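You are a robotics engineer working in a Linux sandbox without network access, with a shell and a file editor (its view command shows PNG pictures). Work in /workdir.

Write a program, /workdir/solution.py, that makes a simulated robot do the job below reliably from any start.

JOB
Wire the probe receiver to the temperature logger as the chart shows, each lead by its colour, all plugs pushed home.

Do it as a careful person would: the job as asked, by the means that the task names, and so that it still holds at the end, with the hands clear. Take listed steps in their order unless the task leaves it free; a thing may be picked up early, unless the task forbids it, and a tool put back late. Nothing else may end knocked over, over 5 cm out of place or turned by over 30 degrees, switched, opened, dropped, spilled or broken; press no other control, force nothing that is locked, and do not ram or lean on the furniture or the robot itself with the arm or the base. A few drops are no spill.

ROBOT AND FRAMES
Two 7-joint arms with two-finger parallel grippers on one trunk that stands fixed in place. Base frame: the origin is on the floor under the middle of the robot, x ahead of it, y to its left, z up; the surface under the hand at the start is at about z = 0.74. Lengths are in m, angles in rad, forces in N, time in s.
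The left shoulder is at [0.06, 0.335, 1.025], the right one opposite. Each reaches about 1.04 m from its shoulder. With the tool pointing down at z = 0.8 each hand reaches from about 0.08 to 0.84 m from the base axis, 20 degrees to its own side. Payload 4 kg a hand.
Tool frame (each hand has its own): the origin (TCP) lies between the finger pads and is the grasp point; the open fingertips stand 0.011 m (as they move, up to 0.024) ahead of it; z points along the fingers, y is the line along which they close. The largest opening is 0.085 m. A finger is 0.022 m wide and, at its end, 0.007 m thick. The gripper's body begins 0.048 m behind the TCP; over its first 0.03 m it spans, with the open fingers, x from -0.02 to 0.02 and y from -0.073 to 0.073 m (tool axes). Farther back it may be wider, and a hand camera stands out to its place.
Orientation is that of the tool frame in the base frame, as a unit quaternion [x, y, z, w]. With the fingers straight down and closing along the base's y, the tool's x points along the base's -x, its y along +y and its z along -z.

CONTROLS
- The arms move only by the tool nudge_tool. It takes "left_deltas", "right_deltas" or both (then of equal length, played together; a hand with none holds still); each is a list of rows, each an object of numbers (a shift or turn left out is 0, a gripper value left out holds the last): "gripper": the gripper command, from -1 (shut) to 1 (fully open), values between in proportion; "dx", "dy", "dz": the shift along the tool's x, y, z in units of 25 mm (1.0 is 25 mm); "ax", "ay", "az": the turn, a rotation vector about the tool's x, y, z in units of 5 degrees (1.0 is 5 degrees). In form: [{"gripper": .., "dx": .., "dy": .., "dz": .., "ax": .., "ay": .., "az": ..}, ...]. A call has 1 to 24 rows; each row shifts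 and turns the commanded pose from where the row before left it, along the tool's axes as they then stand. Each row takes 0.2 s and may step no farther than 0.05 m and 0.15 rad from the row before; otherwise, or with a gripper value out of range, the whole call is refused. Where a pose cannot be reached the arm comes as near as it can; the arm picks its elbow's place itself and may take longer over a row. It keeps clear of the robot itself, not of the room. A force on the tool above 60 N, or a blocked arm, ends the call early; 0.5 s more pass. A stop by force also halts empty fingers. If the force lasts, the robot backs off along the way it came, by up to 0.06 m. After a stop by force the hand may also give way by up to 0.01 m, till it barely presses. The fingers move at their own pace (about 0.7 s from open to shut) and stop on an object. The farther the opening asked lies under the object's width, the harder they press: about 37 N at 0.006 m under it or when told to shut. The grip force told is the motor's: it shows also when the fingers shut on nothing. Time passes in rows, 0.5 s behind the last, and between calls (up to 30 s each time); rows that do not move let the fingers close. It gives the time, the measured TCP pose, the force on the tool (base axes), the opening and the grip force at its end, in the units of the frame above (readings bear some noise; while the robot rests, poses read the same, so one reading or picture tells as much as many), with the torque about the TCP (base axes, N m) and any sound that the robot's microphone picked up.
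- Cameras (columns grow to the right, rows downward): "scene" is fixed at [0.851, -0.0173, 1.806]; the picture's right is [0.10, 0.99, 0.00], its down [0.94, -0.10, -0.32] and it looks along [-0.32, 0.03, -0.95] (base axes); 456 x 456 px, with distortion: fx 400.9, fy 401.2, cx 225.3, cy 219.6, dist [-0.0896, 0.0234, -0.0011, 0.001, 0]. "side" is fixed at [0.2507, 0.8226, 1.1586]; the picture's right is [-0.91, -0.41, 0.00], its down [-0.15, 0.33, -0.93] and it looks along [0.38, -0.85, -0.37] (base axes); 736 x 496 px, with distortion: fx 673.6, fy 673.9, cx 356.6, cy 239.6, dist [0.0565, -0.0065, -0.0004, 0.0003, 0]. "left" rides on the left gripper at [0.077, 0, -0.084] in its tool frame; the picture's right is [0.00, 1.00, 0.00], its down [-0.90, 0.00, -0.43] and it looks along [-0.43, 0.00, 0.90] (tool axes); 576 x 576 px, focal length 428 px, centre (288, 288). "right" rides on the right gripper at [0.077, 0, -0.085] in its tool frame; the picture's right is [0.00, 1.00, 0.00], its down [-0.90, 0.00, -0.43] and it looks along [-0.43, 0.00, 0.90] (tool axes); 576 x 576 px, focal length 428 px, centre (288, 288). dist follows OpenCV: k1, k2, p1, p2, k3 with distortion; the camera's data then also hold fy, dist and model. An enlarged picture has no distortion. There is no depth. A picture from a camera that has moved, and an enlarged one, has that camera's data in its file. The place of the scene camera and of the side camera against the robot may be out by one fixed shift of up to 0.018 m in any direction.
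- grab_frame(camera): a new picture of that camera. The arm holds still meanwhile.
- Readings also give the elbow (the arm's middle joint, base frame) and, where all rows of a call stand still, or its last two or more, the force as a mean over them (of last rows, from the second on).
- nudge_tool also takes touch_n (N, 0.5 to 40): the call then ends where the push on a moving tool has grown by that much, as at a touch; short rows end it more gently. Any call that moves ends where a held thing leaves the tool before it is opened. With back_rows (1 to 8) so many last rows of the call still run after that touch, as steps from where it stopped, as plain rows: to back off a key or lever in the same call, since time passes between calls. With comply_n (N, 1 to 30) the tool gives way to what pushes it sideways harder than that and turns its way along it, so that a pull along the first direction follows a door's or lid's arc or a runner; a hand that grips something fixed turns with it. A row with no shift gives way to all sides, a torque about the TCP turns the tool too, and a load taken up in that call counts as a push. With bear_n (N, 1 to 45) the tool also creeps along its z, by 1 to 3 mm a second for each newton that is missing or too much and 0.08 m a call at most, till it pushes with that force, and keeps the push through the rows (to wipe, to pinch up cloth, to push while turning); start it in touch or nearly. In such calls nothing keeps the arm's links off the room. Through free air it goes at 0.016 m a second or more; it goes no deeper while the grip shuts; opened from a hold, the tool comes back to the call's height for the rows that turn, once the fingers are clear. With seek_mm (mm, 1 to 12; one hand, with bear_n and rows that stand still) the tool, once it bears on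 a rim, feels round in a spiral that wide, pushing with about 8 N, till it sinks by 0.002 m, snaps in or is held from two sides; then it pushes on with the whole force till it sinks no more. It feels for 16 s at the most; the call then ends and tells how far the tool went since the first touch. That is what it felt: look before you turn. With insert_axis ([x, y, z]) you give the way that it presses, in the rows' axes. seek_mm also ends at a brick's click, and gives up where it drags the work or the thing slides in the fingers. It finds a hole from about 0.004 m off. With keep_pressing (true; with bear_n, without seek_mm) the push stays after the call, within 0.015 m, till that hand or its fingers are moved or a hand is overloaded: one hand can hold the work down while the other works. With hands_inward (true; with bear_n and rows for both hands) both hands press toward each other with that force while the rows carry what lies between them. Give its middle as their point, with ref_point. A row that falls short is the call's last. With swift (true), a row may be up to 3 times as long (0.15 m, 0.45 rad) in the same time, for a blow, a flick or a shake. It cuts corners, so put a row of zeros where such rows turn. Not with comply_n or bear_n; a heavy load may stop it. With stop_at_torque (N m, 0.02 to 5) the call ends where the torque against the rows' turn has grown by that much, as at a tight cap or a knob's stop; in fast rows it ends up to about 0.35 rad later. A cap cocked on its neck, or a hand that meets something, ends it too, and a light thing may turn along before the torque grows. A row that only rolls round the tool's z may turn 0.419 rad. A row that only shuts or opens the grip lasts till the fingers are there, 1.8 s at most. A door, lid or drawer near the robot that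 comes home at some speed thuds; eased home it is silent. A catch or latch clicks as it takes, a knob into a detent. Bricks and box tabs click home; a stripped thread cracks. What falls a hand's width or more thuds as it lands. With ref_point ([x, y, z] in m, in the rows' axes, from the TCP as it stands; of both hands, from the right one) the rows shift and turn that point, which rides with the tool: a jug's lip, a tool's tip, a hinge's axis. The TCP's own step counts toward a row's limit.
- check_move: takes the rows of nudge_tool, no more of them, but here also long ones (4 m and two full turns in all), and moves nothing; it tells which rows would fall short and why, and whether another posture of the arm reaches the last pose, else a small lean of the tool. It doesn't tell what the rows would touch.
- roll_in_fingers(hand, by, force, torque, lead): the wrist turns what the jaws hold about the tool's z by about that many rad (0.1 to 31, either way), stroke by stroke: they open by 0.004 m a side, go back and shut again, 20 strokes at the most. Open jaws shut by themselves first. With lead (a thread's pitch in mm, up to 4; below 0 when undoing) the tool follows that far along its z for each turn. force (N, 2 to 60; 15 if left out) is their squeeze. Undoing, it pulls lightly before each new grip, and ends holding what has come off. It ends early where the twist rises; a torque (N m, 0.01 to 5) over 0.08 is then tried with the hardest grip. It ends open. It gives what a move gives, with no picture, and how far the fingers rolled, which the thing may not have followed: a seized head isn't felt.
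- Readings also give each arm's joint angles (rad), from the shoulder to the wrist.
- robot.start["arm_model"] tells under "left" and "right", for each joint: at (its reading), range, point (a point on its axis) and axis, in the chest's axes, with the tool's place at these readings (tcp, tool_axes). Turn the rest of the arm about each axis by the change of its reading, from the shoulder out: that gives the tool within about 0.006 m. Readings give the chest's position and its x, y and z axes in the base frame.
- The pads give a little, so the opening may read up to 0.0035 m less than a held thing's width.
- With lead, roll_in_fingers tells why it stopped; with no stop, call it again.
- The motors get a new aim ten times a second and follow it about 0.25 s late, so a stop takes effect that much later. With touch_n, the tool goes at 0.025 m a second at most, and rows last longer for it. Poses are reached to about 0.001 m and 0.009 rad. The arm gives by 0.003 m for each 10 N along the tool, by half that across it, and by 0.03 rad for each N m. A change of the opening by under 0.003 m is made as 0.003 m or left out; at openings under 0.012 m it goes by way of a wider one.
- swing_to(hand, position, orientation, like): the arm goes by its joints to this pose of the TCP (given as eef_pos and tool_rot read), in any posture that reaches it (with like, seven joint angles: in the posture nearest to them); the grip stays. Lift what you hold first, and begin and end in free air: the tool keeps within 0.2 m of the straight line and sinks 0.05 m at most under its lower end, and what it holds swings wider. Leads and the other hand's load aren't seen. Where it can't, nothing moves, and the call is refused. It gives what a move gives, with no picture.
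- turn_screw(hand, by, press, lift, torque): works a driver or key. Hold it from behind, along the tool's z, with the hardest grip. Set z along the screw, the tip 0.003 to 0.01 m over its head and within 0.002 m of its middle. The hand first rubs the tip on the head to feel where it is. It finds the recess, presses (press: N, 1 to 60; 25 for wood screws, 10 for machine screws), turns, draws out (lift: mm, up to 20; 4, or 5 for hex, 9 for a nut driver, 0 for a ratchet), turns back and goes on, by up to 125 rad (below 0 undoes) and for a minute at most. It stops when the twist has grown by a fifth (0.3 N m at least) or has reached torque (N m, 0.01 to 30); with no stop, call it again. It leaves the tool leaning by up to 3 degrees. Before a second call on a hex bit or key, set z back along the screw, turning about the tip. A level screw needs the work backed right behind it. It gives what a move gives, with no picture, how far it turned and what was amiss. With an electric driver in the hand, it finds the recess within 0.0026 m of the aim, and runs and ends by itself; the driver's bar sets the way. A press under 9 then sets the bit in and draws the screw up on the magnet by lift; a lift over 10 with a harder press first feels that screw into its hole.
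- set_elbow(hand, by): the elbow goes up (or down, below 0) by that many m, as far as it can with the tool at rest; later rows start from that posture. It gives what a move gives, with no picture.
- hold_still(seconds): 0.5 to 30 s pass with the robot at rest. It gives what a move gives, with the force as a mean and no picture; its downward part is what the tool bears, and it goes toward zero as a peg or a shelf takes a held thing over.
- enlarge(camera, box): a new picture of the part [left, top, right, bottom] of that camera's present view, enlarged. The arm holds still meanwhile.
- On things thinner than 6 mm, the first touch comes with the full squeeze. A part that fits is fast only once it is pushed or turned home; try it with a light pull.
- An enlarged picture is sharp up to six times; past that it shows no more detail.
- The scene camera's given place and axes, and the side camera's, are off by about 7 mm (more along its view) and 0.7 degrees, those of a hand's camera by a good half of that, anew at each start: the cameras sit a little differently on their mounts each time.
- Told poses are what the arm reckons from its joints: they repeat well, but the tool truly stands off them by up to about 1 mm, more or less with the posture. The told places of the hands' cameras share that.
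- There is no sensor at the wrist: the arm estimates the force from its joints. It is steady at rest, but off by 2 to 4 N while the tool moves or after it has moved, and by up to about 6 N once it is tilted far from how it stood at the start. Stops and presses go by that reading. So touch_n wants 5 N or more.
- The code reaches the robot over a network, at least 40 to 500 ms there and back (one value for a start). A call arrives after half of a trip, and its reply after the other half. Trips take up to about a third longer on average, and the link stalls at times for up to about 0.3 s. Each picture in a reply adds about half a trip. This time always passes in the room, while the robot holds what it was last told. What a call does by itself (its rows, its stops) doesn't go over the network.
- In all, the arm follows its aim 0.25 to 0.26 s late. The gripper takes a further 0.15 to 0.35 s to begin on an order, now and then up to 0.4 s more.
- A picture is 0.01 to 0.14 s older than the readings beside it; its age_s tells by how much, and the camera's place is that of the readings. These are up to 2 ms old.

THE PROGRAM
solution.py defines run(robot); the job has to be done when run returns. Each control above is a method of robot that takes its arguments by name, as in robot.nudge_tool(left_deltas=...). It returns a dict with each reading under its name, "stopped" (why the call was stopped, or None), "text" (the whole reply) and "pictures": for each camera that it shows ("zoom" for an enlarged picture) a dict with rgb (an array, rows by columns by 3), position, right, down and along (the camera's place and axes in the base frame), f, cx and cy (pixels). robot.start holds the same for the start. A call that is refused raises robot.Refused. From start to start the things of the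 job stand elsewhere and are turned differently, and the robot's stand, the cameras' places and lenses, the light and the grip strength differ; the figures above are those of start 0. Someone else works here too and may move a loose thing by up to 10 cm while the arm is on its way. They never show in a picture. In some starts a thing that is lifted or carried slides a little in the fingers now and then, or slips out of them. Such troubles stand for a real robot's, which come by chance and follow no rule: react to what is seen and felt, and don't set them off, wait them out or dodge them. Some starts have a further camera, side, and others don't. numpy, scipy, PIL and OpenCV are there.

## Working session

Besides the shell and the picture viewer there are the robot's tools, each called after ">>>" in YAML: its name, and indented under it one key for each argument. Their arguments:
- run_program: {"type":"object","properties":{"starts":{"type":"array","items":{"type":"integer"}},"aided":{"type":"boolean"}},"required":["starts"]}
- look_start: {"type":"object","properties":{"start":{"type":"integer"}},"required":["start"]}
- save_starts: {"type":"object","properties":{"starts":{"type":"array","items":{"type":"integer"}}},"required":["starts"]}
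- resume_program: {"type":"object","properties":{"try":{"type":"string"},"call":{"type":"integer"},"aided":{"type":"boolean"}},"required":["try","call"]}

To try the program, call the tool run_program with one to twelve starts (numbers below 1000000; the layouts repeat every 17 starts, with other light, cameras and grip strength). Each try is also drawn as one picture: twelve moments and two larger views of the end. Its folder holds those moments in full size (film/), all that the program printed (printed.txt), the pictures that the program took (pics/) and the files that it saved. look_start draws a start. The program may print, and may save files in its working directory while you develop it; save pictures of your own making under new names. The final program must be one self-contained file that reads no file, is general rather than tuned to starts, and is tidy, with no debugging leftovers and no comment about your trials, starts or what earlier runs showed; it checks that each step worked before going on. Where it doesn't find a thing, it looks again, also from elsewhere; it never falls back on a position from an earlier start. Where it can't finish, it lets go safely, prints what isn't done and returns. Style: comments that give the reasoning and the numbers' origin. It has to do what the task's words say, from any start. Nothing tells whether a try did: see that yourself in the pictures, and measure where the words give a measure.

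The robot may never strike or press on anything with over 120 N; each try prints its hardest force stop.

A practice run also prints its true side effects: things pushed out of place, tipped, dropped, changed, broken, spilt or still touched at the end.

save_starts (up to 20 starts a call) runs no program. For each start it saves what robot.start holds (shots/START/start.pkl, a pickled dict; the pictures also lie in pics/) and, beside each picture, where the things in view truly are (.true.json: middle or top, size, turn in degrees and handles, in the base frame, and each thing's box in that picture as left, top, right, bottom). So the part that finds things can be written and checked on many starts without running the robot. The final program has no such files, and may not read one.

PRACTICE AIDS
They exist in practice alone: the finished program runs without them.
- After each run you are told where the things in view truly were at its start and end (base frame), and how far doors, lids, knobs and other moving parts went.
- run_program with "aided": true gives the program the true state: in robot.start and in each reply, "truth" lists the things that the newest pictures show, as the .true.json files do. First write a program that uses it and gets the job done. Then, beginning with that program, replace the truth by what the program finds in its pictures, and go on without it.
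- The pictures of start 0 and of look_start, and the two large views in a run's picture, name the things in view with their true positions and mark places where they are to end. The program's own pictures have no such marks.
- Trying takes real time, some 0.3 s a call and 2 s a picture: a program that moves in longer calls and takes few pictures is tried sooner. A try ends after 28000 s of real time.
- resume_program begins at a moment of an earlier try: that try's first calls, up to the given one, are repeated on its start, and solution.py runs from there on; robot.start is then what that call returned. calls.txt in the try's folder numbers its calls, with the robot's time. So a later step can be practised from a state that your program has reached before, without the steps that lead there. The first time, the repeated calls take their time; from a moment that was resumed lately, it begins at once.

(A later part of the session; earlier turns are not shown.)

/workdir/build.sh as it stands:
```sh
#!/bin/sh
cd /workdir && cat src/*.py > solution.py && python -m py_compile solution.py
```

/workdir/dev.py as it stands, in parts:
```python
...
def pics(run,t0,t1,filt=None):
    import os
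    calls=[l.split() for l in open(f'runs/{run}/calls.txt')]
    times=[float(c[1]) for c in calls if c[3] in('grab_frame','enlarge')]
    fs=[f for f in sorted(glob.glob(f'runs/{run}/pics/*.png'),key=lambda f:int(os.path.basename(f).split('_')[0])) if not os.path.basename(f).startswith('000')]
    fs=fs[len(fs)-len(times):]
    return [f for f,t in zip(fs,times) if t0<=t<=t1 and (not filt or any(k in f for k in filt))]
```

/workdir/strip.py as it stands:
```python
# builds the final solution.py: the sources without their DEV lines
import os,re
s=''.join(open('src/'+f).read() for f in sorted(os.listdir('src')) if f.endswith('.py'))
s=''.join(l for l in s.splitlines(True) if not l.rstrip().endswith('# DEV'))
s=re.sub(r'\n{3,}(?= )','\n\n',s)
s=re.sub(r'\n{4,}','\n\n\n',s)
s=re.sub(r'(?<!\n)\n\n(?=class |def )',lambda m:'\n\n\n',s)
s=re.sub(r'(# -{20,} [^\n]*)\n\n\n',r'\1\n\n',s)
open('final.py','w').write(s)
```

```bash
cd /workdir && cut -c1-220 runs/046*/trace.txt | grep -v "   pic"
```

```text
--- natural
SEATED left gap 1.0 score 0.91 [ 0.2 -3.1 15. ] True
--- forced 0.0018
   real gap 0.6
SEATED left gap 1.8 score 0.97 [ 0.1 -1.9 14.6] True
   t 259.0 left [ 0.7137 -0.1704  0.8126] [ 1.5 -0.2  1.1] F [-0.7, -0.8, -0.2] w 0.026 q [ 0.46  1.27  0.05  0.61 -0.75  0.99 -1.78]
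   t 260.4 left [ 0.7124 -0.1704  0.8127]  F [-2.8, 0.1, 0.2] w 0.0139 q [ 0.46  1.27  0.05  0.61 -0.75  0.99 -1.78]
PUSH 13 left 262.0 tip [  0.3  -0.9 -13.4] F [-6.9, 3.5, 12.6] grip 31.8  
PUSH 18 left 263.6 tip [  0.3  -1.  -13.5] F [-2.7, 1.7, 17.6] grip 32.1  
PUSH 23 left 265.1 tip [  0.1  -1.2 -13.4] F [-3.1, 1.7, 22.4] grip 31.8  
   t 265.9 left [ 0.7119 -0.1701  0.8124] [-5.7  2.5 -2.9] F [-13.0, 8.5, 22.9] w 0.0139 q [ 0.45  1.27  0.03  0.62 -0.76  0.98 -1.76]
RELAX left 267.5 tip [  0.2  -1.3 -13.4] F [-4.9, 1.7, 4.4] grip 31.6  
   t 269.9 left [ 0.712  -0.1705  0.8121]  F [-0.6, -1.2, -1.1] w 0.026 q [ 0.46  1.27  0.04  0.63 -0.75  0.98 -1.77]
   t 271.3 left [ 0.7097 -0.1449  0.839 ] [ 0.6  0.3 -4. ] F [-1.1, -1.4, -1.1] w 0.026 q [ 0.43  1.19  0.03  0.72 -0.75  0.98 -1.74]
   real gap 0.8
SEATED left gap 0.8 score 0.98 [-0.  -0.9 14.8] True
--- forced 0.003
   real gap 0.9
SEATED left gap 3.0 score 0.98 [-0.5 -1.2 14.9] True
   t 273.5 left [ 0.712  -0.17    0.8111] [ 0.1 -0.8 -0.7] F [0.0, 0.2, -0.5] w 0.026 q [ 0.46  1.28  0.04  0.6  -0.74  1.   -1.79]
   t 274.7 left [ 0.7122 -0.169   0.8107]  F [0.4, 0.4, -0.6] w 0.0139 q [ 0.45  1.28  0.04  0.6  -0.74  1.   -1.79]
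PUSH 13 left 276.3 tip [ -0.7  -0.6 -13.1] F [-6.1, 6.1, 13.4] grip 32.0  
PUSH 18 left 277.9 tip [ -0.7  -0.7 -13.1] F [-2.6, 2.5, 17.3] grip 32.0  
PUSH 23 left 279.5 tip [ -0.6  -0.9 -13.3] F [-3.3, 2.6, 22.3] grip 31.9  
PUSH 28 left 281.1 tip [ -0.4  -1.1 -13.1] F [-1.6, 0.9, 27.4] grip 32.3  
PUSH 33 left 283.1 tip [ -0.2  -1.6 -13.8] F [-2.5, 1.6, 1.2] grip 31.7  stopped in row 5 (left hand): the arm was blocked; the commanded pose is now the measured one
PUSH 39 left 284.7 tip [ -0.2  -2.1 -14.2] F [-12.4, 10.7, 29.3] grip 31.8  
PUSH 45 left 286.8 tip [ -0.1  -2.7 -15.5] F [-1.8, 0.8, 1.8] grip 31.9  stopped in row 5 (left hand): the arm was blocked (hand on something outside); the commanded pose is now the measured one
   t 287.6 left [ 0.7113 -0.168   0.8075] [0. 0. 0.] F [-1.8, 0.9, 1.7] w 0.0139 q [ 0.41  1.25 -0.05  0.74 -0.8   0.88 -1.63]
RELAX left 289.2 tip [ -0.1  -2.7 -15.5] F [-3.3, 2.3, 4.7] grip 31.2  
   t 290.8 left [ 0.7111 -0.168   0.8074]  F [-0.3, -0.8, -0.5] w 0.026 q [ 0.41  1.25 -0.05  0.74 -0.8   0.88 -1.63]
   t 292.4 left [ 0.708  -0.1405  0.8329] [ 0.4 -0.  -3.3] F [-0.5, -1.1, -0.2] w 0.026 q [ 0.37  1.17 -0.07  0.84 -0.8   0.88 -1.59]
   real gap 1.0
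SEATED left gap 1.0 score 0.95 [-0.2 -1.8 15. ] False
--- forced 0.003
   real gap 1.0
SEATED left gap 3.0 score 0.95 [-0.2 -1.5 15. ] False
   t 294.8 left [ 0.7109 -0.1703  0.8115] [-0.8 -0.8 -0.3] F [-0.8, -0.6, 0.2] w 0.0257 q [ 0.45  1.25  0.01  0.66 -0.74  0.94 -1.74]
   t 295.9 left [ 0.7113 -0.1694  0.812 ]  F [-1.4, -1.0, 0.6] w 0.0139 q [ 0.45  1.25  0.01  0.66 -0.74  0.94 -1.74]
PUSH 13 left 297.5 tip [  0.5  -0.9 -13. ] F [-5.7, 3.7, 12.7] grip 31.3  
PUSH 18 left 299.1 tip [  0.5  -1.2 -13. ] F [-3.4, 1.8, 17.4] grip 31.6  
PUSH 23 left 300.7 tip [  0.5  -1.5 -13. ] F [-3.2, 2.2, 22.2] grip 31.3  
PUSH 28 left 302.3 tip [  0.7  -1.6 -13.3] F [-2.2, 1.7, 27.4] grip 31.6  
PUSH 33 left 304.4 tip [  0.7  -1.9 -13.6] F [-3.1, 0.0, 1.8] grip 32.0  stopped in row 5 (left hand): the arm was blocked; the commanded pose is now the measured one
PUSH 39 left 306.0 tip [  1.5  -3.9 -15.5] F [-10.6, 8.3, 28.3] grip 31.8  
PUSH 45 left 308.1 tip [  1.   -4.1 -16.6] F [-1.1, 0.0, 2.5] grip 32.0  stopped in row 5 (left hand): the arm was blocked (hand on something outside); the commanded pose is now the measured one
   t 308.9 left [ 0.7107 -0.1695  0.8076] [0. 0. 0.] F [-1.6, 0.0, 2.9] w 0.0139 q [ 0.41  1.24 -0.07  0.77 -0.8   0.84 -1.61]
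RELAX left 310.4 tip [  1.   -4.1 -16.6] F [-2.4, 0.6, 4.0] grip 31.6  
   t 312.1 left [ 0.7104 -0.1694  0.8075]  F [0.3, -1.5, 0.6] w 0.026 q [ 0.41  1.24 -0.07  0.77 -0.8   0.84 -1.61]
   t 313.4 left [ 0.7074 -0.1418  0.8352] [ 1.1 -0.  -0.9] F [-0.7, -1.5, -0.8] w 0.026 q [ 0.36  1.16 -0.08  0.87 -0.8   0.85 -1.57]
   real gap 1.1
SEATED left gap 1.1 score 0.97 [-0.1 -1.5 15.1] False
```

```bash
cd /workdir && ./build.sh && python strip.py && python lint.py; cp final.py solution.py && cp final.py final_047.py && rm -rf src_old047 && cp -r src src_old047 && md5sum solution.py && diff final_044.py solution.py; python -c "
import random
random.seed(47)
for l in [14,16,3,7,10,0,5,12,1,9,14,2,4,6,8,11,13,15,14,16,7,10]:
    n=random.randrange(1000,58000)*17+l; print(n,end=' ')
"
```

```text
unused ['__init__', '__init__', '__init__', '__init__', '__init__', '__init__', '__init__', '__init__']
attr never read set()
self.x undefined set()
4f3fab6c57b8c809127dbf1142446719  solution.py
234a235,252
> def ring_front(view, socket, box):
>     """A taken socket's place within 0.012 m, by the half of its ring that shows before the plug; or None."""
>     plan = Plan(socket[:2] - 0.024, socket[:2] + 0.024, socket[2], 0.0003)
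>     pixels = plan.step * view.K[0, 0] / np.linalg.norm(socket - view.position)
>     flat, _ = plan.draw(view, view.smoothed(max(0.7, 0.5 * pixels))[0])
>     image = cv2.GaussianBlur(np.log(grey(flat) + 10), (0, 0), 1) * (1 if box == "logger" else -1)
>     centres = np.stack(np.meshgrid(*(np.arange(40, side - 40) for side in plan.size)), -1)
>     # Each spoke votes by its step across the rim; past a ratio of 1.5 in grey, more counts little.
>     votes = []
>     for angle in azimuth(view.position - socket) + np.linspace(-90, 90, 25):
>         spoke = -heading(angle)[1::-1] / plan.step
>         inner, outer = (sample(image, centres + (RING_RADIUS + off) * spoke) for off in (-0.0007, 0.0007))
>         votes.append(np.tanh((inner - outer) / 0.4))
>     _, match, _, pixel = cv2.minMaxLoc(np.mean(votes, 0))
>     # Cords and print get up to about half of the votes.
>     return plan.place(np.array(pixel) + 40) if match > 0.6 else None
> 
> 
634c652
< def fit_seated(view, socket, colour):
---
> def fit_seated(view, socket, box, colour):
638,641c656,664
<     guesses = [Plug.along(socket + (BODY[2] + gap) * UP, -UP, heading(roll))
<                for gap in (0, 0.004, 0.008, 0.012) for roll in (0, 30, 60)]
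<     fits = [fit_plug([view], guess, colour, shifts, turns, (2.2,) + FINE, SEATED) for guess in guesses]
<     plug = max(fits, key=lambda plug: plug.score)
---
>     # Seen at a slant, an error in the socket's place passes for a gap. So its ring in this very picture goes first.
>     ring = ring_front(view, socket, box)
>     for place in [socket] if ring is None else [ring, socket]:
>         guesses = [Plug.along(place + (BODY[2] + gap) * UP, -UP, heading(roll))
>                    for gap in (0, 0.004, 0.008, 0.012) for roll in (0, 30, 60)]
>         fits = [fit_plug([view], guess, colour, shifts, turns, (2.2,) + FINE, SEATED) for guess in guesses]
>         plug = max(fits, key=lambda plug: plug.score)
>         if plug.score > CLEARLY_SEEN:
>             break
1471,1472c1494,1495
<             # The snap comes 3 mm short of the bottom, so one more step follows it.
<             last = hand in self.snapped
---
>             # The snap comes 3 mm short of the bottom, so one more step follows it, and a firm one.
>             last = hand in self.snapped and force > 20
1475d1497
<             given += aside
1476a1499,1500
>             # A stop sets the aim back to where the hand is, so nothing is left to take back.
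>             given = np.zeros(3) if arms.reading["stopped"] else given + aside
1481c1505
<         arms.move({hand: [shifted(arms.pose(hand), 0.00015 * (force - 4) * UP - given)]})
---
>         arms.move({hand: [shifted(arms.pose(hand), 0.00015 * max(arms.force(hand)[2] - 4, 0) * UP - given)]})
1493,1495c1517,1519
<         # The gap is seen to about 1 mm; a plug that has been pushed twice gets the benefit of the doubt.
<         for allowed in (0.0013, 0.002, HOME_GAP, HOME_GAP):
<             plug, gap = fit_seated(arms.look(hand, socket + BODY[2] * UP), socket, self.colour)
---
>         # The gap is seen to about 1 mm; a plug that has been pushed again gets the benefit of the doubt.
>         for again, allowed in enumerate((0.0013, 0.002, HOME_GAP)):
>             plug, gap = fit_seated(arms.look(hand, socket + BODY[2] * UP), socket, BOX[hand], self.colour)
1498c1522,1523
<                 gap = 0 if hand in self.snapped else 0.003
---
>                 # A grip by feel may push the box about, so it is tried only once.
>                 gap = 0 if again or hand in self.snapped else 0.003
1501a1527,1529
>             if gap > HOME_GAP:
>                 # Any snap that was heard was the other plug's.
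>                 self.snapped.discard(hand)
1506d1533
<                 self.snapped.discard(hand)
1665c1692
<                 plug, gap = fit_seated(view, self.bench.socket(colour, box), colour)
---
>                 plug, gap = fit_seated(view, self.bench.socket(colour, box), box, colour)
409000 86665 496267 633818 522437 652919 399658 303802 587912 447670 454203 702799 62564 902808 483284 750782 43363 131153 17711 310912 899647 553513 
```

>>> run_program:
  starts: [590866,32656,409000,86665,496267,633818,522437,652919,399658,303802,587912,447670]

```text
start 590866: the program ran to its end; ended at 911 s after 496 calls; force stops 0; side effects: none; picture: runs/047_start590866/film.png
truly, at the start (base frame, m): red lead middle [0.785, -0.387, 0.742]; red plug middle [0.932, -0.424, 0.747], turned -104.0 degrees; red plug middle [0.638, -0.35, 0.747], turned -104.0 degrees; orange lead middle [0.594, 0.16, 0.742]; orange plug middle [0.744, 0.139, 0.747], turned -98.0 degrees; orange plug middle [0.444, 0.181, 0.747], turned -98.0 degrees; purple lead middle [0.599, 0.309, 0.742]; purple plug middle [0.743, 0.262, 0.747], turned -108.0 degrees; purple plug middle [0.455, 0.355, 0.747], turned -108.0 degrees; blue lead middle [0.632, -0.294, 0.742]; blue plug middle [0.781, -0.317, 0.747], turned -99.0 degrees; blue plug middle [0.482, -0.271, 0.747], turned -99.0 degrees; white lead middle [0.802, 0.318, 0.742]; white plug middle [0.951, 0.295, 0.747], turned -99.0 degrees; white plug middle [0.652, 0.342, 0.747], turned -99.0 degrees; yellow lead middle [0.575, 0.226, 0.742]
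truly, at the end (base frame, m): red lead middle [0.679, -0.006, 0.873]; red plug middle [0.613, -0.02, 0.793], turned 91.0 degrees; red plug middle [0.727, 0.014, 0.793], turned 176.0 degrees; orange lead middle [0.658, -0.023, 0.858]; orange plug middle [0.724, -0.024, 0.793], turned -5.0 degrees; orange plug middle [0.613, 0.018, 0.793], turned 179.0 degrees; purple lead middle [0.654, -0.128, 0.862]; purple plug middle [0.721, -0.062, 0.793], turned 0.0 degrees; purple plug middle [0.614, -0.134, 0.793], turned -179.0 degrees; blue lead middle [0.672, -0.108, 0.854]; blue plug middle [0.613, -0.058, 0.793], turned 88.0 degrees; blue plug middle [0.718, -0.1, 0.793], turned 89.0 degrees; white lead middle [0.697, -0.109, 0.832]; white plug middle [0.613, -0.096, 0.793], turned 176.0 degrees; white plug middle [0.715, -0.138, 0.793], turned 2.0 degrees; yellow lead middle [0.643, -0.218, 0.868]
All leads are wired as the chart shows.

start 32656: the program ran to its end; ended at 951 s after 517 calls; force stops 0; side effects: none; picture: runs/047_start32656/film.png
truly, at the start (base frame, m): red lead middle [0.546, -0.28, 0.742]; red plug middle [0.693, -0.244, 0.747], turned -76.0 degrees; red plug middle [0.399, -0.316, 0.747], turned -76.0 degrees; orange lead middle [0.565, 0.248, 0.742]; orange plug middle [0.713, 0.219, 0.747], turned -101.0 degrees; orange plug middle [0.416, 0.277, 0.747], turned -101.0 degrees; purple lead middle [0.669, 0.303, 0.742]; purple plug middle [0.82, 0.316, 0.747], turned -85.0 degrees; purple plug middle [0.518, 0.289, 0.747], turned -85.0 degrees; blue lead middle [0.725, -0.25, 0.742]; blue plug middle [0.874, -0.297, 0.747], turned -100.0 degrees; blue plug middle [0.575, -0.247, 0.747], turned -100.0 degrees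; white lead middle [0.594, 0.4, 0.742]; white plug middle [0.738, 0.447, 0.747], turned -72.0 degrees; white plug middle [0.45, 0.352, 0.747], turned -72.0 degrees; yellow lead middle [0.741, 0.229, 0.742]
truly, at the end (base frame, m): red lead middle [0.624, 0.027, 0.866]; red plug middle [0.557, 0.034, 0.793], turned 92.0 degrees; red plug middle [0.65, 0.049, 0.793], turned 94.0 degrees; orange lead middle [0.587, -0.005, 0.829]; orange plug middle [0.653, 0.012, 0.793], turned 4.0 degrees; orange plug middle [0.556, 0.072, 0.793], turned -178.0 degrees; purple lead middle [0.588, -0.084, 0.861]; purple plug middle [0.655, -0.026, 0.793], turned 3.0 degrees; purple plug middle [0.562, -0.08, 0.793], turned -178.0 degrees; blue lead middle [0.608, -0.061, 0.809]; blue plug middle [0.658, -0.064, 0.793], turned 3.0 degrees; blue plug middle [0.559, -0.004, 0.793], turned 179.0 degrees; white lead middle [0.576, -0.09, 0.861]; white plug middle [0.661, -0.102, 0.793], turned 1.0 degrees; white plug middle [0.56, -0.042, 0.793], turned 180.0 degrees; yellow lead middle [0.588, -0.175, 0.865]
All leads are wired as the chart shows.

start 409000: the program ran to its end; ended at 952 s after 524 calls; force stops 0; side effects: none; picture: runs/047_start409000/film.png
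truly, at the start (base frame, m): red lead middle [0.785, -0.387, 0.742]; red plug middle [0.932, -0.424, 0.747], turned -104.0 degrees; red plug middle [0.638, -0.35, 0.747], turned -104.0 degrees; orange lead middle [0.594, 0.16, 0.742]; orange plug middle [0.744, 0.139, 0.747], turned -98.0 degrees; orange plug middle [0.444, 0.181, 0.747], turned -98.0 degrees; purple lead middle [0.599, 0.309, 0.742]; purple plug middle [0.743, 0.262, 0.747], turned -108.0 degrees; purple plug middle [0.455, 0.355, 0.747], turned -108.0 degrees; blue lead middle [0.632, -0.294, 0.742]; blue plug middle [0.781, -0.317, 0.747], turned -99.0 degrees; blue plug middle [0.482, -0.271, 0.747], turned -99.0 degrees; white lead middle [0.802, 0.318, 0.742]; white plug middle [0.951, 0.295, 0.747], turned -99.0 degrees; white plug middle [0.652, 0.342, 0.747], turned -99.0 degrees; yellow lead middle [0.575, 0.226, 0.742]
truly, at the end (base frame, m): red lead middle [0.702, -0.01, 0.858]; red plug middle [0.613, -0.02, 0.793], turned 91.0 degrees; red plug middle [0.727, 0.014, 0.793], turned 177.0 degrees; orange lead middle [0.702, 0.019, 0.853]; orange plug middle [0.612, 0.018, 0.793], turned 180.0 degrees; orange plug middle [0.724, -0.024, 0.793], turned -5.0 degrees; purple lead middle [0.652, -0.121, 0.869]; purple plug middle [0.721, -0.062, 0.793], turned 0.0 degrees; purple plug middle [0.614, -0.134, 0.793], turned -179.0 degrees; blue lead middle [0.68, -0.098, 0.851]; blue plug middle [0.613, -0.058, 0.793], turned 89.0 degrees; blue plug middle [0.718, -0.1, 0.793], turned 90.0 degrees; white lead middle [0.694, -0.113, 0.826]; white plug middle [0.613, -0.096, 0.793], turned 176.0 degrees; white plug middle [0.716, -0.138, 0.793], turned 2.0 degrees; yellow lead middle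 [0.67, -0.165, 0.86]
All leads are wired as the chart shows.

start 86665: the program ran to its end; ended at 959 s after 502 calls; force stops 0; side effects: none; picture: runs/047_start86665/film.png
truly, at the start (base frame, m): red lead middle [0.546, -0.28, 0.742]; red plug middle [0.693, -0.244, 0.747], turned -76.0 degrees; red plug middle [0.399, -0.316, 0.747], turned -76.0 degrees; orange lead middle [0.565, 0.248, 0.742]; orange plug middle [0.713, 0.219, 0.747], turned -101.0 degrees; orange plug middle [0.416, 0.277, 0.747], turned -101.0 degrees; purple lead middle [0.669, 0.302, 0.742]; purple plug middle [0.82, 0.316, 0.747], turned -85.0 degrees; purple plug middle [0.518, 0.288, 0.747], turned -85.0 degrees; blue lead middle [0.725, -0.251, 0.742]; blue plug middle [0.874, -0.298, 0.747], turned -100.0 degrees; blue plug middle [0.575, -0.247, 0.747], turned -100.0 degrees; white lead middle [0.594, 0.4, 0.742]; white plug middle [0.738, 0.447, 0.747], turned -72.0 degrees; white plug middle [0.451, 0.352, 0.747], turned -72.0 degrees; yellow lead middle [0.741, 0.228, 0.742]
truly, at the end (base frame, m): red lead middle [0.624, 0.028, 0.866]; red plug middle [0.557, 0.034, 0.793], turned 92.0 degrees; red plug middle [0.65, 0.049, 0.793], turned 94.0 degrees; orange lead middle [0.588, -0.006, 0.828]; orange plug middle [0.653, 0.011, 0.793], turned 4.0 degrees; orange plug middle [0.556, 0.072, 0.793], turned -178.0 degrees; purple lead middle [0.588, -0.084, 0.861]; purple plug middle [0.655, -0.027, 0.793], turned 4.0 degrees; purple plug middle [0.562, -0.08, 0.793], turned -178.0 degrees; blue lead middle [0.608, -0.066, 0.811]; blue plug middle [0.658, -0.065, 0.793], turned 3.0 degrees; blue plug middle [0.559, -0.004, 0.793],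 turned 178.0 degrees; white lead middle [0.576, -0.088, 0.861]; white plug middle [0.661, -0.102, 0.793], turned 1.0 degrees; white plug middle [0.56, -0.042, 0.793], turned 180.0 degrees; yellow lead middle [0.588, -0.175, 0.866]
All leads are wired as the chart shows.

start 496267: the program ran to its end; ended at 983 s after 513 calls; force stops 0; side effects: none; picture: runs/047_start496267/film.png
truly, at the start (base frame, m): red lead middle [0.721, -0.292, 0.743]; red plug middle [0.872, -0.288, 0.747], turned -90.0 degrees; red plug middle [0.57, -0.296, 0.747], turned -89.0 degrees; orange lead middle [0.633, 0.155, 0.743]; orange plug middle [0.78, 0.173, 0.747], turned -78.0 degrees; orange plug middle [0.484, 0.112, 0.747], turned -78.0 degrees; purple lead middle [0.778, 0.349, 0.742]; purple plug middle [0.926, 0.392, 0.747], turned -77.0 degrees; purple plug middle [0.631, 0.323, 0.747], turned -77.0 degrees; blue lead middle [0.596, -0.2, 0.742]; blue plug middle [0.746, -0.223, 0.747], turned -99.0 degrees; blue plug middle [0.446, -0.176, 0.747], turned -99.0 degrees; white lead middle [0.654, 0.377, 0.742]; white plug middle [0.805, 0.389, 0.747], turned -86.0 degrees; white plug middle [0.503, 0.365, 0.747], turned -86.0 degrees; yellow lead middle [0.591, 0.3, 0.742]
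truly, at the end (base frame, m): red lead middle [0.701, 0.07, 0.859]; red plug middle [0.618, 0.048, 0.793], turned 91.0 degrees; red plug middle [0.712, 0.102, 0.793], turned 179.0 degrees; orange lead middle [0.66, 0.113, 0.827]; orange plug middle [0.616, 0.086, 0.793], turned -88.0 degrees; orange plug middle [0.711, 0.064, 0.793], turned -1.0 degrees; purple lead middle [0.665, -0.056, 0.861]; purple plug middle [0.71, 0.026, 0.793], turned -2.0 degrees; purple plug middle [0.62, -0.066, 0.793], turned -89.0 degrees; blue lead middle [0.657, -0.042, 0.833]; blue plug middle [0.618, 0.01, 0.793], turned 85.0 degrees; blue plug middle [0.71, -0.012, 0.793], turned -3.0 degrees; white lead middle [0.628, -0.058, 0.861]; white plug middle [0.709, -0.05, 0.793], turned -3.0 degrees; white plug middle [0.619, -0.028, 0.793], turned 179.0 degrees; yellow lead middle [0.648, -0.149, 0.863]
All leads are wired as the chart shows.

start 633818: the program ran to its end; ended at 999 s after 536 calls; force stops 0; side effects: none; picture: runs/047_start633818/film.png
truly, at the start (base frame, m): red lead middle [0.55, -0.287, 0.743]; red plug middle [0.702, -0.279, 0.747], turned -89.0 degrees; red plug middle [0.398, -0.298, 0.747], turned -86.0 degrees; orange lead middle [0.645, 0.198, 0.743]; orange plug middle [0.797, 0.189, 0.747], turned -93.0 degrees; orange plug middle [0.494, 0.206, 0.747], turned -93.0 degrees; purple lead middle [0.565, 0.333, 0.743]; purple plug middle [0.715, 0.323, 0.747], turned -94.0 degrees; purple plug middle [0.414, 0.342, 0.747], turned -93.0 degrees; blue lead middle [0.668, -0.304, 0.743]; blue plug middle [0.82, -0.297, 0.747], turned -88.0 degrees; blue plug middle [0.516, -0.31, 0.747], turned -89.0 degrees; white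 lead middle [0.621, 0.355, 0.743]; white plug middle [0.763, 0.407, 0.747], turned -70.0 degrees; white plug middle [0.479, 0.301, 0.747], turned -69.0 degrees; yellow lead middle [0.755, 0.203, 0.743]
truly, at the end (base frame, m): red lead middle [0.639, 0.042, 0.858]; red plug middle [0.557, 0.033, 0.793], turned 91.0 degrees; red plug middle [0.65, 0.064, 0.793], turned 180.0 degrees; orange lead middle [0.627, 0.062, 0.842]; orange plug middle [0.555, 0.071, 0.793], turned -179.0 degrees; orange plug middle [0.649, 0.026, 0.793], turned -1.0 degrees; purple lead middle [0.615, -0.065, 0.861]; purple plug middle [0.649, -0.012, 0.793], turned 178.0 degrees; purple plug middle [0.56, -0.081, 0.793], turned 93.0 degrees; blue lead middle [0.624, -0.058, 0.85]; blue plug middle [0.648, -0.05, 0.793], turned -2.0 degrees; blue plug middle [0.558, -0.005, 0.793], turned -92.0 degrees; white lead middle [0.578, -0.069, 0.868]; white plug middle [0.648, -0.088, 0.793], turned -2.0 degrees; white plug middle [0.559, -0.043, 0.793], turned 179.0 degrees; yellow lead middle [0.606, -0.117, 0.853]
All leads are wired as the chart shows.

start 522437: the program ran to its end; ended at 1099 s after 526 calls; force stops 0; side effects: none; picture: runs/047_start522437/film.png
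truly, at the start (base frame, m): red lead middle [0.595, -0.342, 0.742]; red plug middle [0.746, -0.324, 0.747], turned -83.0 degrees; red plug middle [0.445, -0.36, 0.747], turned -83.0 degrees; orange lead middle [0.673, 0.194, 0.742]; orange plug middle [0.824, 0.194, 0.747], turned -90.0 degrees; orange plug middle [0.521, 0.191, 0.747], turned -88.0 degrees; purple lead middle [0.558, 0.261, 0.742]; purple plug middle [0.707, 0.235, 0.747], turned -100.0 degrees; purple plug middle [0.408, 0.286, 0.747], turned -100.0 degrees; blue lead middle [0.578, -0.213, 0.742]; blue plug middle [0.728, -0.228, 0.747], turned -96.0 degrees; blue plug middle [0.427, -0.198, 0.747], turned -96.0 degrees; white lead middle [0.689, 0.392, 0.742]; white plug middle [0.832, 0.343, 0.747], turned -109.0 degrees; white plug middle [0.545, 0.44, 0.747], turned -109.0 degrees; yellow lead middle [0.532, 0.141, 0.743]
truly, at the end (base frame, m): red lead middle [0.627, 0.047, 0.864]; red plug middle [0.556, 0.045, 0.793], turned 93.0 degrees; red plug middle [0.654, 0.066, 0.793], turned 93.0 degrees; orange lead middle [0.631, 0.06, 0.826]; orange plug middle [0.554, 0.083, 0.793], turned -178.0 degrees; orange plug middle [0.657, 0.028, 0.793], turned 3.0 degrees; purple lead middle [0.593, -0.069, 0.866]; purple plug middle [0.66, -0.009, 0.793], turned 4.0 degrees; purple plug middle [0.562, -0.068, 0.793], turned -177.0 degrees; blue lead middle [0.63, -0.049, 0.842]; blue plug middle [0.662, -0.047, 0.793], turned 2.0 degrees; blue plug middle [0.558, 0.007, 0.793], turned -88.0 degrees; white lead middle [0.579, -0.075, 0.861]; white plug middle [0.665, -0.085, 0.793], turned 1.0 degrees; white plug middle [0.56, -0.031, 0.793], turned -179.0 degrees; yellow lead middle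 [0.594, -0.162, 0.866]
All leads are wired as the chart shows.

start 652919: the program ran to its end; ended at 1407 s after 684 calls; force stops 0; side effects: none; picture: runs/047_start652919/film.png
truly, at the start (base frame, m): red lead middle [0.619, -0.327, 0.742]; red plug middle [0.77, -0.341, 0.747], turned -95.0 degrees; red plug middle [0.468, -0.314, 0.747], turned -95.0 degrees; orange lead middle [0.575, 0.19, 0.742]; orange plug middle [0.726, 0.196, 0.747], turned -88.0 degrees; orange plug middle [0.423, 0.183, 0.747], turned -88.0 degrees; purple lead middle [0.725, 0.249, 0.743]; purple plug middle [0.87, 0.205, 0.747], turned -108.0 degrees; purple plug middle [0.576, 0.286, 0.747], turned -102.0 degrees; blue lead middle [0.629, -0.275, 0.742]; blue plug middle [0.778, -0.302, 0.747], turned -100.0 degrees; blue plug middle [0.479, -0.248, 0.747], turned -100.0 degrees; white lead middle [0.585, 0.363, 0.742]; white plug middle [0.728, 0.413, 0.747], turned -71.0 degrees; white plug middle [0.443, 0.312, 0.747], turned -71.0 degrees; yellow lead middle [0.619, 0.237, 0.743]
truly, at the end (base frame, m): red lead middle [0.635, 0.036, 0.863]; red plug middle [0.553, 0.016, 0.793], turned 96.0 degrees; red plug middle [0.66, 0.064, 0.793], turned -180.0 degrees; orange lead middle [0.589, -0.009, 0.834]; orange plug middle [0.66, 0.026, 0.793], turned 0.0 degrees; orange plug middle [0.549, 0.053, 0.793], turned -174.0 degrees; purple lead middle [0.597, -0.082, 0.863]; purple plug middle [0.66, -0.012, 0.793], turned -1.0 degrees; purple plug middle [0.564, -0.098, 0.793], turned -174.0 degrees; blue lead middle [0.628, -0.061, 0.846]; blue plug middle [0.557, -0.022, 0.793], turned 92.0 degrees; blue plug middle [0.66, -0.05,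 0.793], turned 90.0 degrees; white lead middle [0.585, 0.363, 0.742]; white plug middle [0.728, 0.413, 0.747], turned -71.0 degrees; white plug middle [0.443, 0.312, 0.747], turned -71.0 degrees; yellow lead middle [0.593, -0.177, 0.866]
Not done: the white plug is not seen home in the receiver.
Not done: the white plug is not seen home in the logger.

start 399658: the program ran to its end; ended at 1463 s after 746 calls; force stops 0; side effects: none; picture: runs/047_start399658/film.png
truly, at the start (base frame, m): red lead middle [0.557, -0.414, 0.742]; red plug middle [0.701, -0.458, 0.747], turned -107.0 degrees; red plug middle [0.412, -0.368, 0.747], turned -107.0 degrees; orange lead middle [0.589, 0.178, 0.743]; orange plug middle [0.737, 0.21, 0.748], turned -78.0 degrees; orange plug middle [0.441, 0.146, 0.747], turned -78.0 degrees; purple lead middle [0.566, 0.327, 0.742]; purple plug middle [0.715, 0.29, 0.747], turned -103.0 degrees; purple plug middle [0.415, 0.359, 0.747], turned -98.0 degrees; blue lead middle [0.575, -0.227, 0.742]; blue plug middle [0.717, -0.279, 0.747], turned -110.0 degrees; blue plug middle [0.433, -0.174, 0.747], turned -110.0 degrees; white lead middle [0.561, 0.326, 0.744]; white plug middle [0.699, 0.36, 0.747], turned -82.0 degrees; white plug middle [0.421, 0.279, 0.747], turned -74.0 degrees; yellow lead middle [0.715, 0.239, 0.743]
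truly, at the end (base frame, m): red lead middle [0.664, 0.059, 0.858]; red plug middle [0.578, 0.051, 0.793], turned 90.0 degrees; red plug middle [0.688, 0.082, 0.793], turned -179.0 degrees; orange lead middle [0.675, -0.041, 0.82]; orange plug middle [0.715, 0.006, 0.789], turned -99.0 degrees; orange plug middle [0.604, -0.066, 0.793], turned -122.0 degrees; purple lead middle [0.623, -0.058, 0.859]; purple plug middle [0.688, 0.006, 0.793], turned 10.0 degrees; purple plug middle [0.578, -0.063, 0.793], turned -180.0 degrees; blue lead middle [0.65, -0.037, 0.84]; blue plug middle [0.689, -0.032, 0.793], turned -1.0 degrees; blue plug middle [0.578, 0.013, 0.793], turned -90.0 degrees; white lead middle [0.601, -0.058, 0.859]; white plug middle [0.689, -0.07, 0.793], turned -2.0 degrees; white plug middle [0.578, -0.025, 0.793], turned 178.0 degrees; yellow lead middle [0.614, -0.15, 0.868]
Not done: the orange plug is not seen home in the receiver.
Not done: the orange plug is not seen home in the logger.

start 303802: the program ran to its end; ended at 949 s after 527 calls; force stops 0; side effects: none; picture: runs/047_start303802/film.png
truly, at the start (base frame, m): red lead middle [0.54, -0.317, 0.742]; red plug middle [0.689, -0.288, 0.747], turned -79.0 degrees; red plug middle [0.391, -0.346, 0.747], turned -79.0 degrees; orange lead middle [0.55, 0.147, 0.742]; orange plug middle [0.7, 0.126, 0.747], turned -98.0 degrees; orange plug middle [0.4, 0.168, 0.747], turned -98.0 degrees; purple lead middle [0.548, 0.274, 0.742]; purple plug middle [0.696, 0.244, 0.747], turned -101.0 degrees; purple plug middle [0.399, 0.304, 0.747], turned -101.0 degrees; blue lead middle [0.599, -0.364, 0.742]; blue plug middle [0.747, -0.333, 0.747], turned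 -78.0 degrees; blue plug middle [0.451, -0.395, 0.747], turned -78.0 degrees; white lead middle [0.626, 0.345, 0.742]; white plug middle [0.777, 0.34, 0.747], turned -92.0 degrees; white plug middle [0.474, 0.35, 0.747], turned -92.0 degrees; yellow lead middle [0.705, 0.178, 0.742]
truly, at the end (base frame, m): red lead middle [0.655, 0.003, 0.859]; red plug middle [0.573, -0.007, 0.793], turned 89.0 degrees; red plug middle [0.665, 0.025, 0.793], turned -177.0 degrees; orange lead middle [0.627, 0.032, 0.842]; orange plug middle [0.573, 0.031, 0.793], turned -90.0 degrees; orange plug middle [0.667, -0.013, 0.793], turned 3.0 degrees; purple lead middle [0.603, -0.113, 0.867]; purple plug middle [0.668, -0.05, 0.793], turned 2.0 degrees; purple plug middle [0.572, -0.122, 0.793], turned 180.0 degrees; blue lead middle [0.637, -0.097, 0.849]; blue plug middle [0.573, -0.046, 0.793], turned 87.0 degrees; blue plug middle [0.67, -0.088, 0.793], turned 93.0 degrees; white lead middle [0.591, -0.115, 0.868]; white plug middle [0.672, -0.126, 0.793], turned 0.0 degrees; white plug middle [0.573, -0.084, 0.793], turned 178.0 degrees; yellow lead middle [0.626, -0.161, 0.85]
All leads are wired as the chart shows.

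start 587912: the program ran to its end; ended at 1045 s after 538 calls; force stops 0; side effects: none; picture: runs/047_start587912/film.png
truly, at the start (base frame, m): red lead middle [0.549, -0.399, 0.742]; red plug middle [0.69, -0.344, 0.747], turned -69.0 degrees; red plug middle [0.408, -0.454, 0.747], turned -69.0 degrees; orange lead middle [0.552, 0.213, 0.743]; orange plug middle [0.703, 0.211, 0.747], turned -92.0 degrees; orange plug middle [0.401, 0.214, 0.747], turned -91.0 degrees; purple lead middle [0.733, 0.252, 0.749]; purple plug middle [0.884, 0.247, 0.747], turned -92.0 degrees; purple plug middle [0.581, 0.258, 0.747], turned -92.0 degrees; blue lead middle [0.538, -0.236, 0.743]; blue plug middle [0.686, -0.271, 0.747], turned -105.0 degrees; blue plug middle [0.39, -0.202, 0.747], turned -103.0 degrees; white lead middle [0.75, 0.363, 0.742]; white plug middle [0.897, 0.328, 0.747], turned -103.0 degrees; white plug middle [0.602, 0.397, 0.747], turned -103.0 degrees; yellow lead middle [0.662, 0.254, 0.743]
truly, at the end (base frame, m): red lead middle [0.627, 0.033, 0.864]; red plug middle [0.557, 0.045, 0.793], turned 92.0 degrees; red plug middle [0.66, 0.06, 0.793], turned 88.0 degrees; orange lead middle [0.589, 0.072, 0.863]; orange plug middle [0.659, 0.023, 0.793], turned -2.0 degrees; orange plug middle [0.555, 0.082, 0.793], turned 92.0 degrees; purple lead middle [0.597, -0.069, 0.871]; purple plug middle [0.658, -0.015, 0.793], turned -2.0 degrees; purple plug middle [0.56, -0.07, 0.793], turned -178.0 degrees; blue lead middle [0.623, -0.039, 0.86]; blue plug middle [0.657, -0.053, 0.793], turned -3.0 degrees; blue plug middle [0.558, 0.007, 0.793], turned -89.0 degrees; white lead middle [0.573, -0.075, 0.862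]; white plug middle [0.657, -0.091, 0.793], turned -5.0 degrees; white plug middle [0.559, -0.032, 0.793], turned 180.0 degrees; yellow lead middle [0.616, -0.114, 0.86]
All leads are wired as the chart shows.

start 447670: the program ran to its end; ended at 1165 s after 574 calls; force stops 0; side effects: none; picture: runs/047_start447670/film.png
truly, at the start (base frame, m): red lead middle [0.588, -0.148, 0.742]; red plug middle [0.739, -0.152, 0.747], turned -92.0 degrees; red plug middle [0.436, -0.143, 0.747], turned -92.0 degrees; orange lead middle [0.622, 0.229, 0.742]; orange plug middle [0.77, 0.221, 0.747], turned -89.0 degrees; orange plug middle [0.467, 0.217, 0.747], turned -89.0 degrees; purple lead middle [0.615, 0.392, 0.742]; purple plug middle [0.763, 0.409, 0.747], turned -78.0 degrees; purple plug middle [0.466, 0.348, 0.747], turned -78.0 degrees; blue lead middle [0.75, -0.188, 0.743]; blue plug middle [0.899, -0.204, 0.747], turned -105.0 degrees; blue plug middle [0.607, -0.124, 0.747], turned -105.0 degrees; white lead middle [0.786, 0.471, 0.742]; white plug middle [0.936, 0.493, 0.747], turned -81.0 degrees; white plug middle [0.636, 0.449, 0.747], turned -82.0 degrees; yellow lead middle [0.743, 0.335, 0.742]
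truly, at the end (base frame, m): red lead middle [0.692, 0.123, 0.852]; red plug middle [0.704, 0.151, 0.793], turned 4.0 degrees; red plug middle [0.618, 0.137, 0.793], turned -90.0 degrees; orange lead middle [0.676, 0.153, 0.834]; orange plug middle [0.618, 0.175, 0.793], turned 176.0 degrees; orange plug middle [0.707, 0.113, 0.793], turned 3.0 degrees; purple lead middle [0.643, 0.02, 0.861]; purple plug middle [0.709, 0.076, 0.793], turned 4.0 degrees; purple plug middle [0.618, 0.023, 0.793], turned 180.0 degrees; blue lead middle [0.662, 0.028, 0.826]; blue plug middle [0.712, 0.038, 0.793], turned -89.0 degrees; blue plug middle [0.618, 0.099, 0.793], turned -95.0 degrees; white lead middle [0.693, 0.034, 0.83]; white plug middle [0.618, 0.061, 0.793], turned 174.0 degrees; white plug middle [0.715, 0.0, 0.793], turned -1.0 degrees; yellow lead middle [0.643, -0.071, 0.867]
All leads are wired as the chart shows.
```

```bash
cd /workdir && md5sum solution.py final.py && ls runs/047_start652919 && head -5 runs/047_start652919/calls.txt | cut -c1-250 && wc -l runs/047_start652919/calls.txt && cat dev.py && cat fs.sh tr.sh
```

```text
4f3fab6c57b8c809127dbf1142446719  solution.py
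4f3fab6c57b8c809127dbf1142446719  final.py
calls.txt
film
film.png
pics
printed.txt
solution.py
1 7.5 s swing_to
2 15.9 s swing_to
3 18.9 s nudge_tool
4 19.2 s grab_frame
5 22.9 s nudge_tool
684 runs/047_start652919/calls.txt
import json,cv2,numpy as np,pickle,glob
def load(path):
    d=json.load(open(path.replace('.png','.json')))
    d={k:(np.array(v,float) if isinstance(v,list) else v) for k,v in d.items()}
    d['rgb']=cv2.imread(path)[:,:,::-1].copy()
    return d
def ray(p,u,v):
    d=p['right']*(u-p['cx'])/p['f']+p['down']*(v-p['cy'])/p['f']+p['along']
    return d/np.linalg.norm(d)
def tri(obs):
    A=np.zeros((3,3));b=np.zeros(3)
    for p,u,v in obs:
        d=ray(p,u,v);M=np.eye(3)-np.outer(d,d);A+=M;b+=M@p['position']
    return np.linalg.solve(A,b)
def onz(p,u,v,z):
    d=ray(p,u,v);return p['position']+d*(z-p['position'][2])/d[2]
def sheet(files,out='v/a.png',n=3,size=600):
    ims=[]
    for f in files:
        im=cv2.imread(f) if isinstance(f,str) else f
        h,w=im.shape[:2];s=size/max(h,w)
        im=cv2.resize(im,None,fx=s,fy=s,interpolation=cv2.INTER_AREA if s<1 else cv2.INTER_CUBIC)
        c=np.zeros((size,size,3),np.uint8);c[:im.shape[0],:im.shape[1]]=im[:size,:size]
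        if isinstance(f,str): cv2.putText(c,f.split('/')[-1][:-4],(5,18),0,0.55,(0,255,255),1,cv2.LINE_AA)
        ims.append(c)
    while len(ims)%n: ims.append(ims[0]*0)
    cv2.imwrite(out,np.vstack([np.hstack(ims[i:i+n]) for i in range(0,len(ims),n)]))
def srcs(*names):
    import os
    return ''.join(open('src/'+f).read() for f in sorted(os.listdir('src')) if f[0] in names)
def overlay(view,plug,outline,half=0.04,size=400):
    c=view.project(plug.centre);r=half*view.K[0,0]/np.linalg.norm(plug.centre-view.position);s=size/2/r
    M=np.array([[s,0,size/2-s*c[0]],[0,s,size/2-s*c[1]]])
    im=cv2.warpAffine(np.ascontiguousarray(view.rgb[:,:,::-1]),M,(size,size),flags=cv2.INTER_CUBIC).clip(0,255)
    im=(255*(im/255)**0.7).astype(np.uint8)
    P,N,part=outline(plug.axes.T@(view.position-plug.centre))
    for p,k in zip(view.project(plug.centre+P@plug.axes.T),part):
        q=M@np.r_[p,1];cv2.circle(im,tuple((q*16).astype(int)),20,dict(side=(0,255,0),end=(255,255,0),tip=(0,0,255),boot=(0,255,255),pin=(255,0,255))[k],-1,cv2.LINE_AA,4)
    cv2.putText(im,'%.2f'%plug.score,(4,16),0,0.5,(0,255,255),1,cv2.LINE_AA)
    return im
def cams(run,Camera):
    import re
    t=open(f'runs/{run}/trace.txt').read();m=eval(re.search(r'MOUNT (.*)',t).group(1));C={}
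    for h,x in zip(('left','right'),m):
        C[h]=Camera(load(f'runs/{run}/pics/000_{h}.png'));C[h].mount=np.array(x)
    return C
def pics(run,t0,t1,filt=None):
    import os
    calls=[l.split() for l in open(f'runs/{run}/calls.txt')]
    times=[float(c[1]) for c in calls if c[3] in('grab_frame','enlarge')]
    fs=[f for f in sorted(glob.glob(f'runs/{run}/pics/*.png'),key=lambda f:int(os.path.basename(f).split('_')[0])) if not os.path.basename(f).startswith('000')]
    fs=fs[len(fs)-len(times):]
    return [f for f,t in zip(fs,times) if t0<=t<=t1 and (not filt or any(k in f for k in filt))]
#!/bin/sh
# one line per lead: faults, steps and troubles
for d in "$@"; do echo "## $d $(tail -1 runs/$d/calls.txt | cut -d' ' -f2) | $(tr '\n' ' ' < runs/$d/printed.txt | cut -c1-160)"
python - "$d" <<'P'
import sys,re
S={'a plug left the fingers':'lost','a move was stopped':'stop','a pose is out of reach':'reach','injected slip':'inj','no plug of the lead is to be seen':'noplug','the plug is no longer there':'gone','the fingers missed the plug':'miss','the hanging plug is not to be seen':'unseen','the plug does not hang free':'notfree','a plug has slid in the fingers':'slid','a pin did not find its hole':'hole','the hanging plug is out of reach':'far'}
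o=''
for l in open(f'runs/{sys.argv[1]}/trace.txt'):
    p=l.split()
    if not p: continue
    if p[0]=='=====': o+='\n %s@%d '%(p[1],float(p[2]))
    if p[0]=='STEP': o+={'pick':'P','take_hanging':'t','put_down':'p','lay_down':'l','set_in':'s'}[p[2]]
    if p[0]=='FAULT': o+='<%s@%d>'%(re.sub(r"[\[\]',]",'',' '.join(p[2:-1])),float(p[1]))
    if p[0]=='TROUBLE' and 'inject' not in l:
        m=' '.join(p[3:]); o+='(%s%s@%d)'%('' if p[2] in('pick','take_hanging','put_down','lay_down','set_in') else p[2]+':',S.get(m,m[:30]),float(p[1]))
    if p[0]=='NOTE' and 'thud' in l: o+='*'
print('\n'.join(x[:int(__import__('os').environ.get('W',230))] for x in o.split('\n') if x))
P
done
#!/bin/sh
# tr.sh RUN T0 T1 [regex]
awk -v a=$2 -v b=$3 '/^   t /{t=$2} {if(t>=a&&t<=b)print}' runs/$1/trace.txt | grep -vE "^   pic|^STATE|^TRACK" | grep -E "${4:-.}" | sed 's/, approached as far as the arm can//; s/ (1 is at the shoulder)//; s/; the commanded pose is now the measured one//' | cut -c1-${W:-190}
```

View /workdir/runs/047_start652919/film.png

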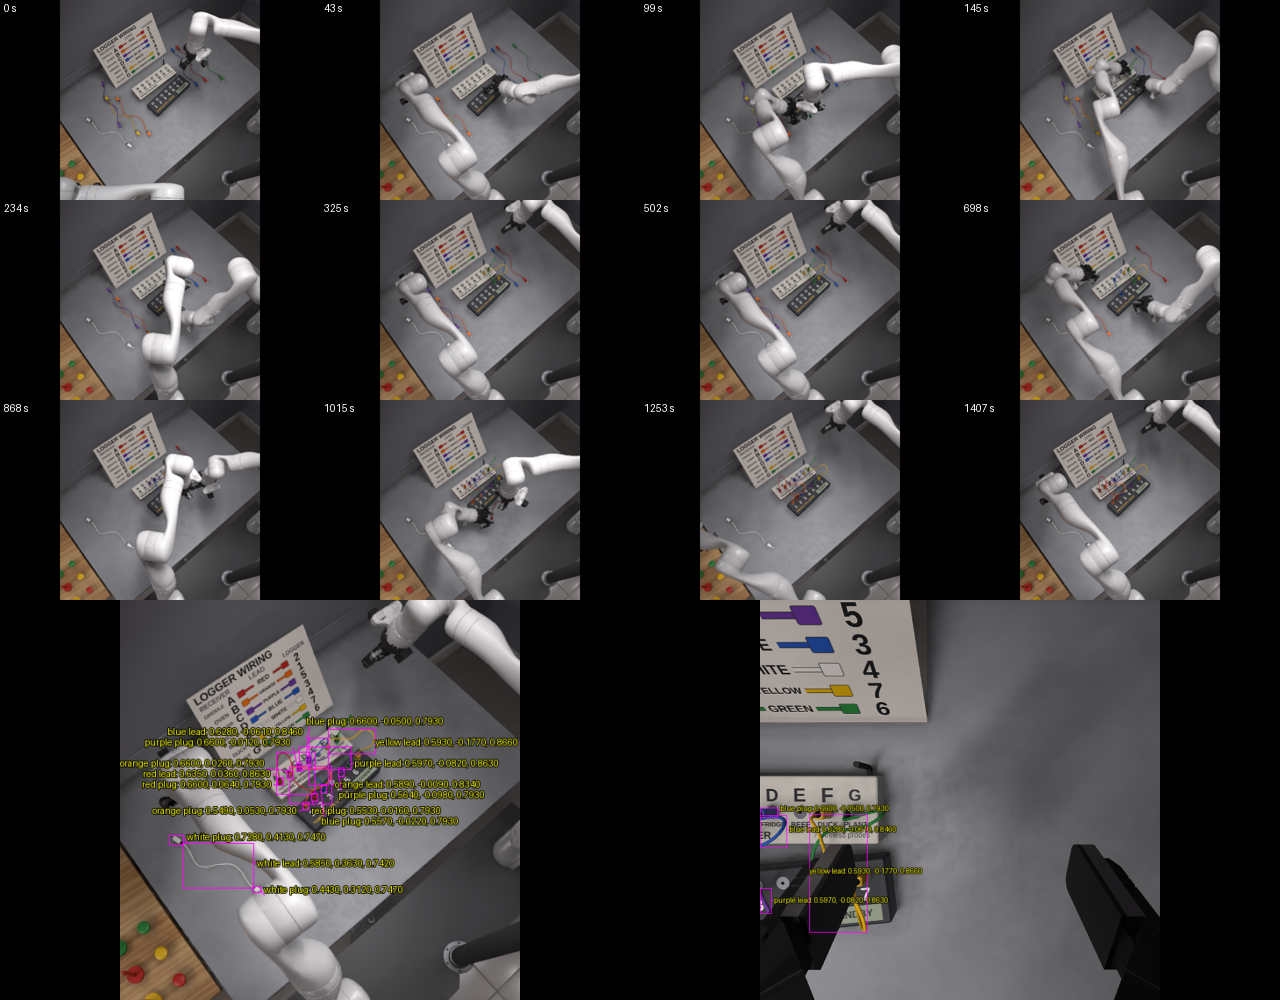

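```bash
cd /workdir && awk '$2>255 && $2<420' runs/047_start652919/calls.txt | awk '{printf "%s:%s:%s  ", $1,$2,$4}' | sed 's/nudge_tool/n/g; s/grab_frame/G/g; s/enlarge/Z/g; s/swing_to/sw/g' | fold -w 200; echo; python - <<'E'
from dev import *
fs=pics('047_start652919',255,420)
print([f.split('/')[-1] for f in fs])
E
```

```text
126:256.5:n  127:258.5:n  128:260.8:n  129:262.6:n  130:264.4:n  131:266.1:n  132:267.9:n  133:269.7:n  134:270.6:n  135:272.4:n  136:274.0:n  137:275.6:n  138:275.9:Z  139:281.2:n  140:283.0:n  141:2
84.7:n  142:286.5:n  143:288.2:n  144:289.3:n  145:291.0:n  146:292.4:n  147:294.0:n  148:294.2:Z  149:297.0:n  150:298.8:n  151:302.0:n  152:306.6:n  153:306.9:G  154:307.2:G  155:314.3:n  156:314.6:
G  157:318.4:n  158:320.8:n  159:321.0:G  160:324.8:n  161:326.5:n  162:326.8:G  163:330.6:n  164:332.4:n  165:332.6:G  166:335.8:n  167:337.5:n  168:337.8:G  169:341.4:n  170:343.4:n  171:343.6:G  17
2:346.5:n  173:351.2:n  174:351.5:Z  175:353.0:n  176:358.1:n  177:360.7:n  178:361.7:n  179:361.9:G  180:362.3:G  181:368.1:n  182:368.3:G  183:371.8:n  184:374.4:n  185:374.7:G  186:378.3:n  187:380
.0:n  188:380.3:G  189:383.3:n  190:385.1:n  191:385.4:G  192:388.3:n  193:390.2:n  194:390.5:G  195:393.4:n  196:395.2:n  197:395.5:G  198:398.3:n  199:402.1:n  200:402.4:Z  201:403.9:n  202:409.9:n 
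 203:412.4:n  204:413.4:n  205:413.7:G  206:414.0:G  
['169_zoom.png', '180_zoom.png', '186_left.png', '187_right.png', '189_left.png', '192_right.png', '196_left.png', '199_right.png', '202_left.png', '206_right.png', '209_zoom.png', '215_left.png', '216_right.png', '218_left.png', '221_right.png', '224_left.png', '228_right.png', '231_left.png', '234_right.png', '237_zoom.png', '243_left.png', '244_right.png']
```

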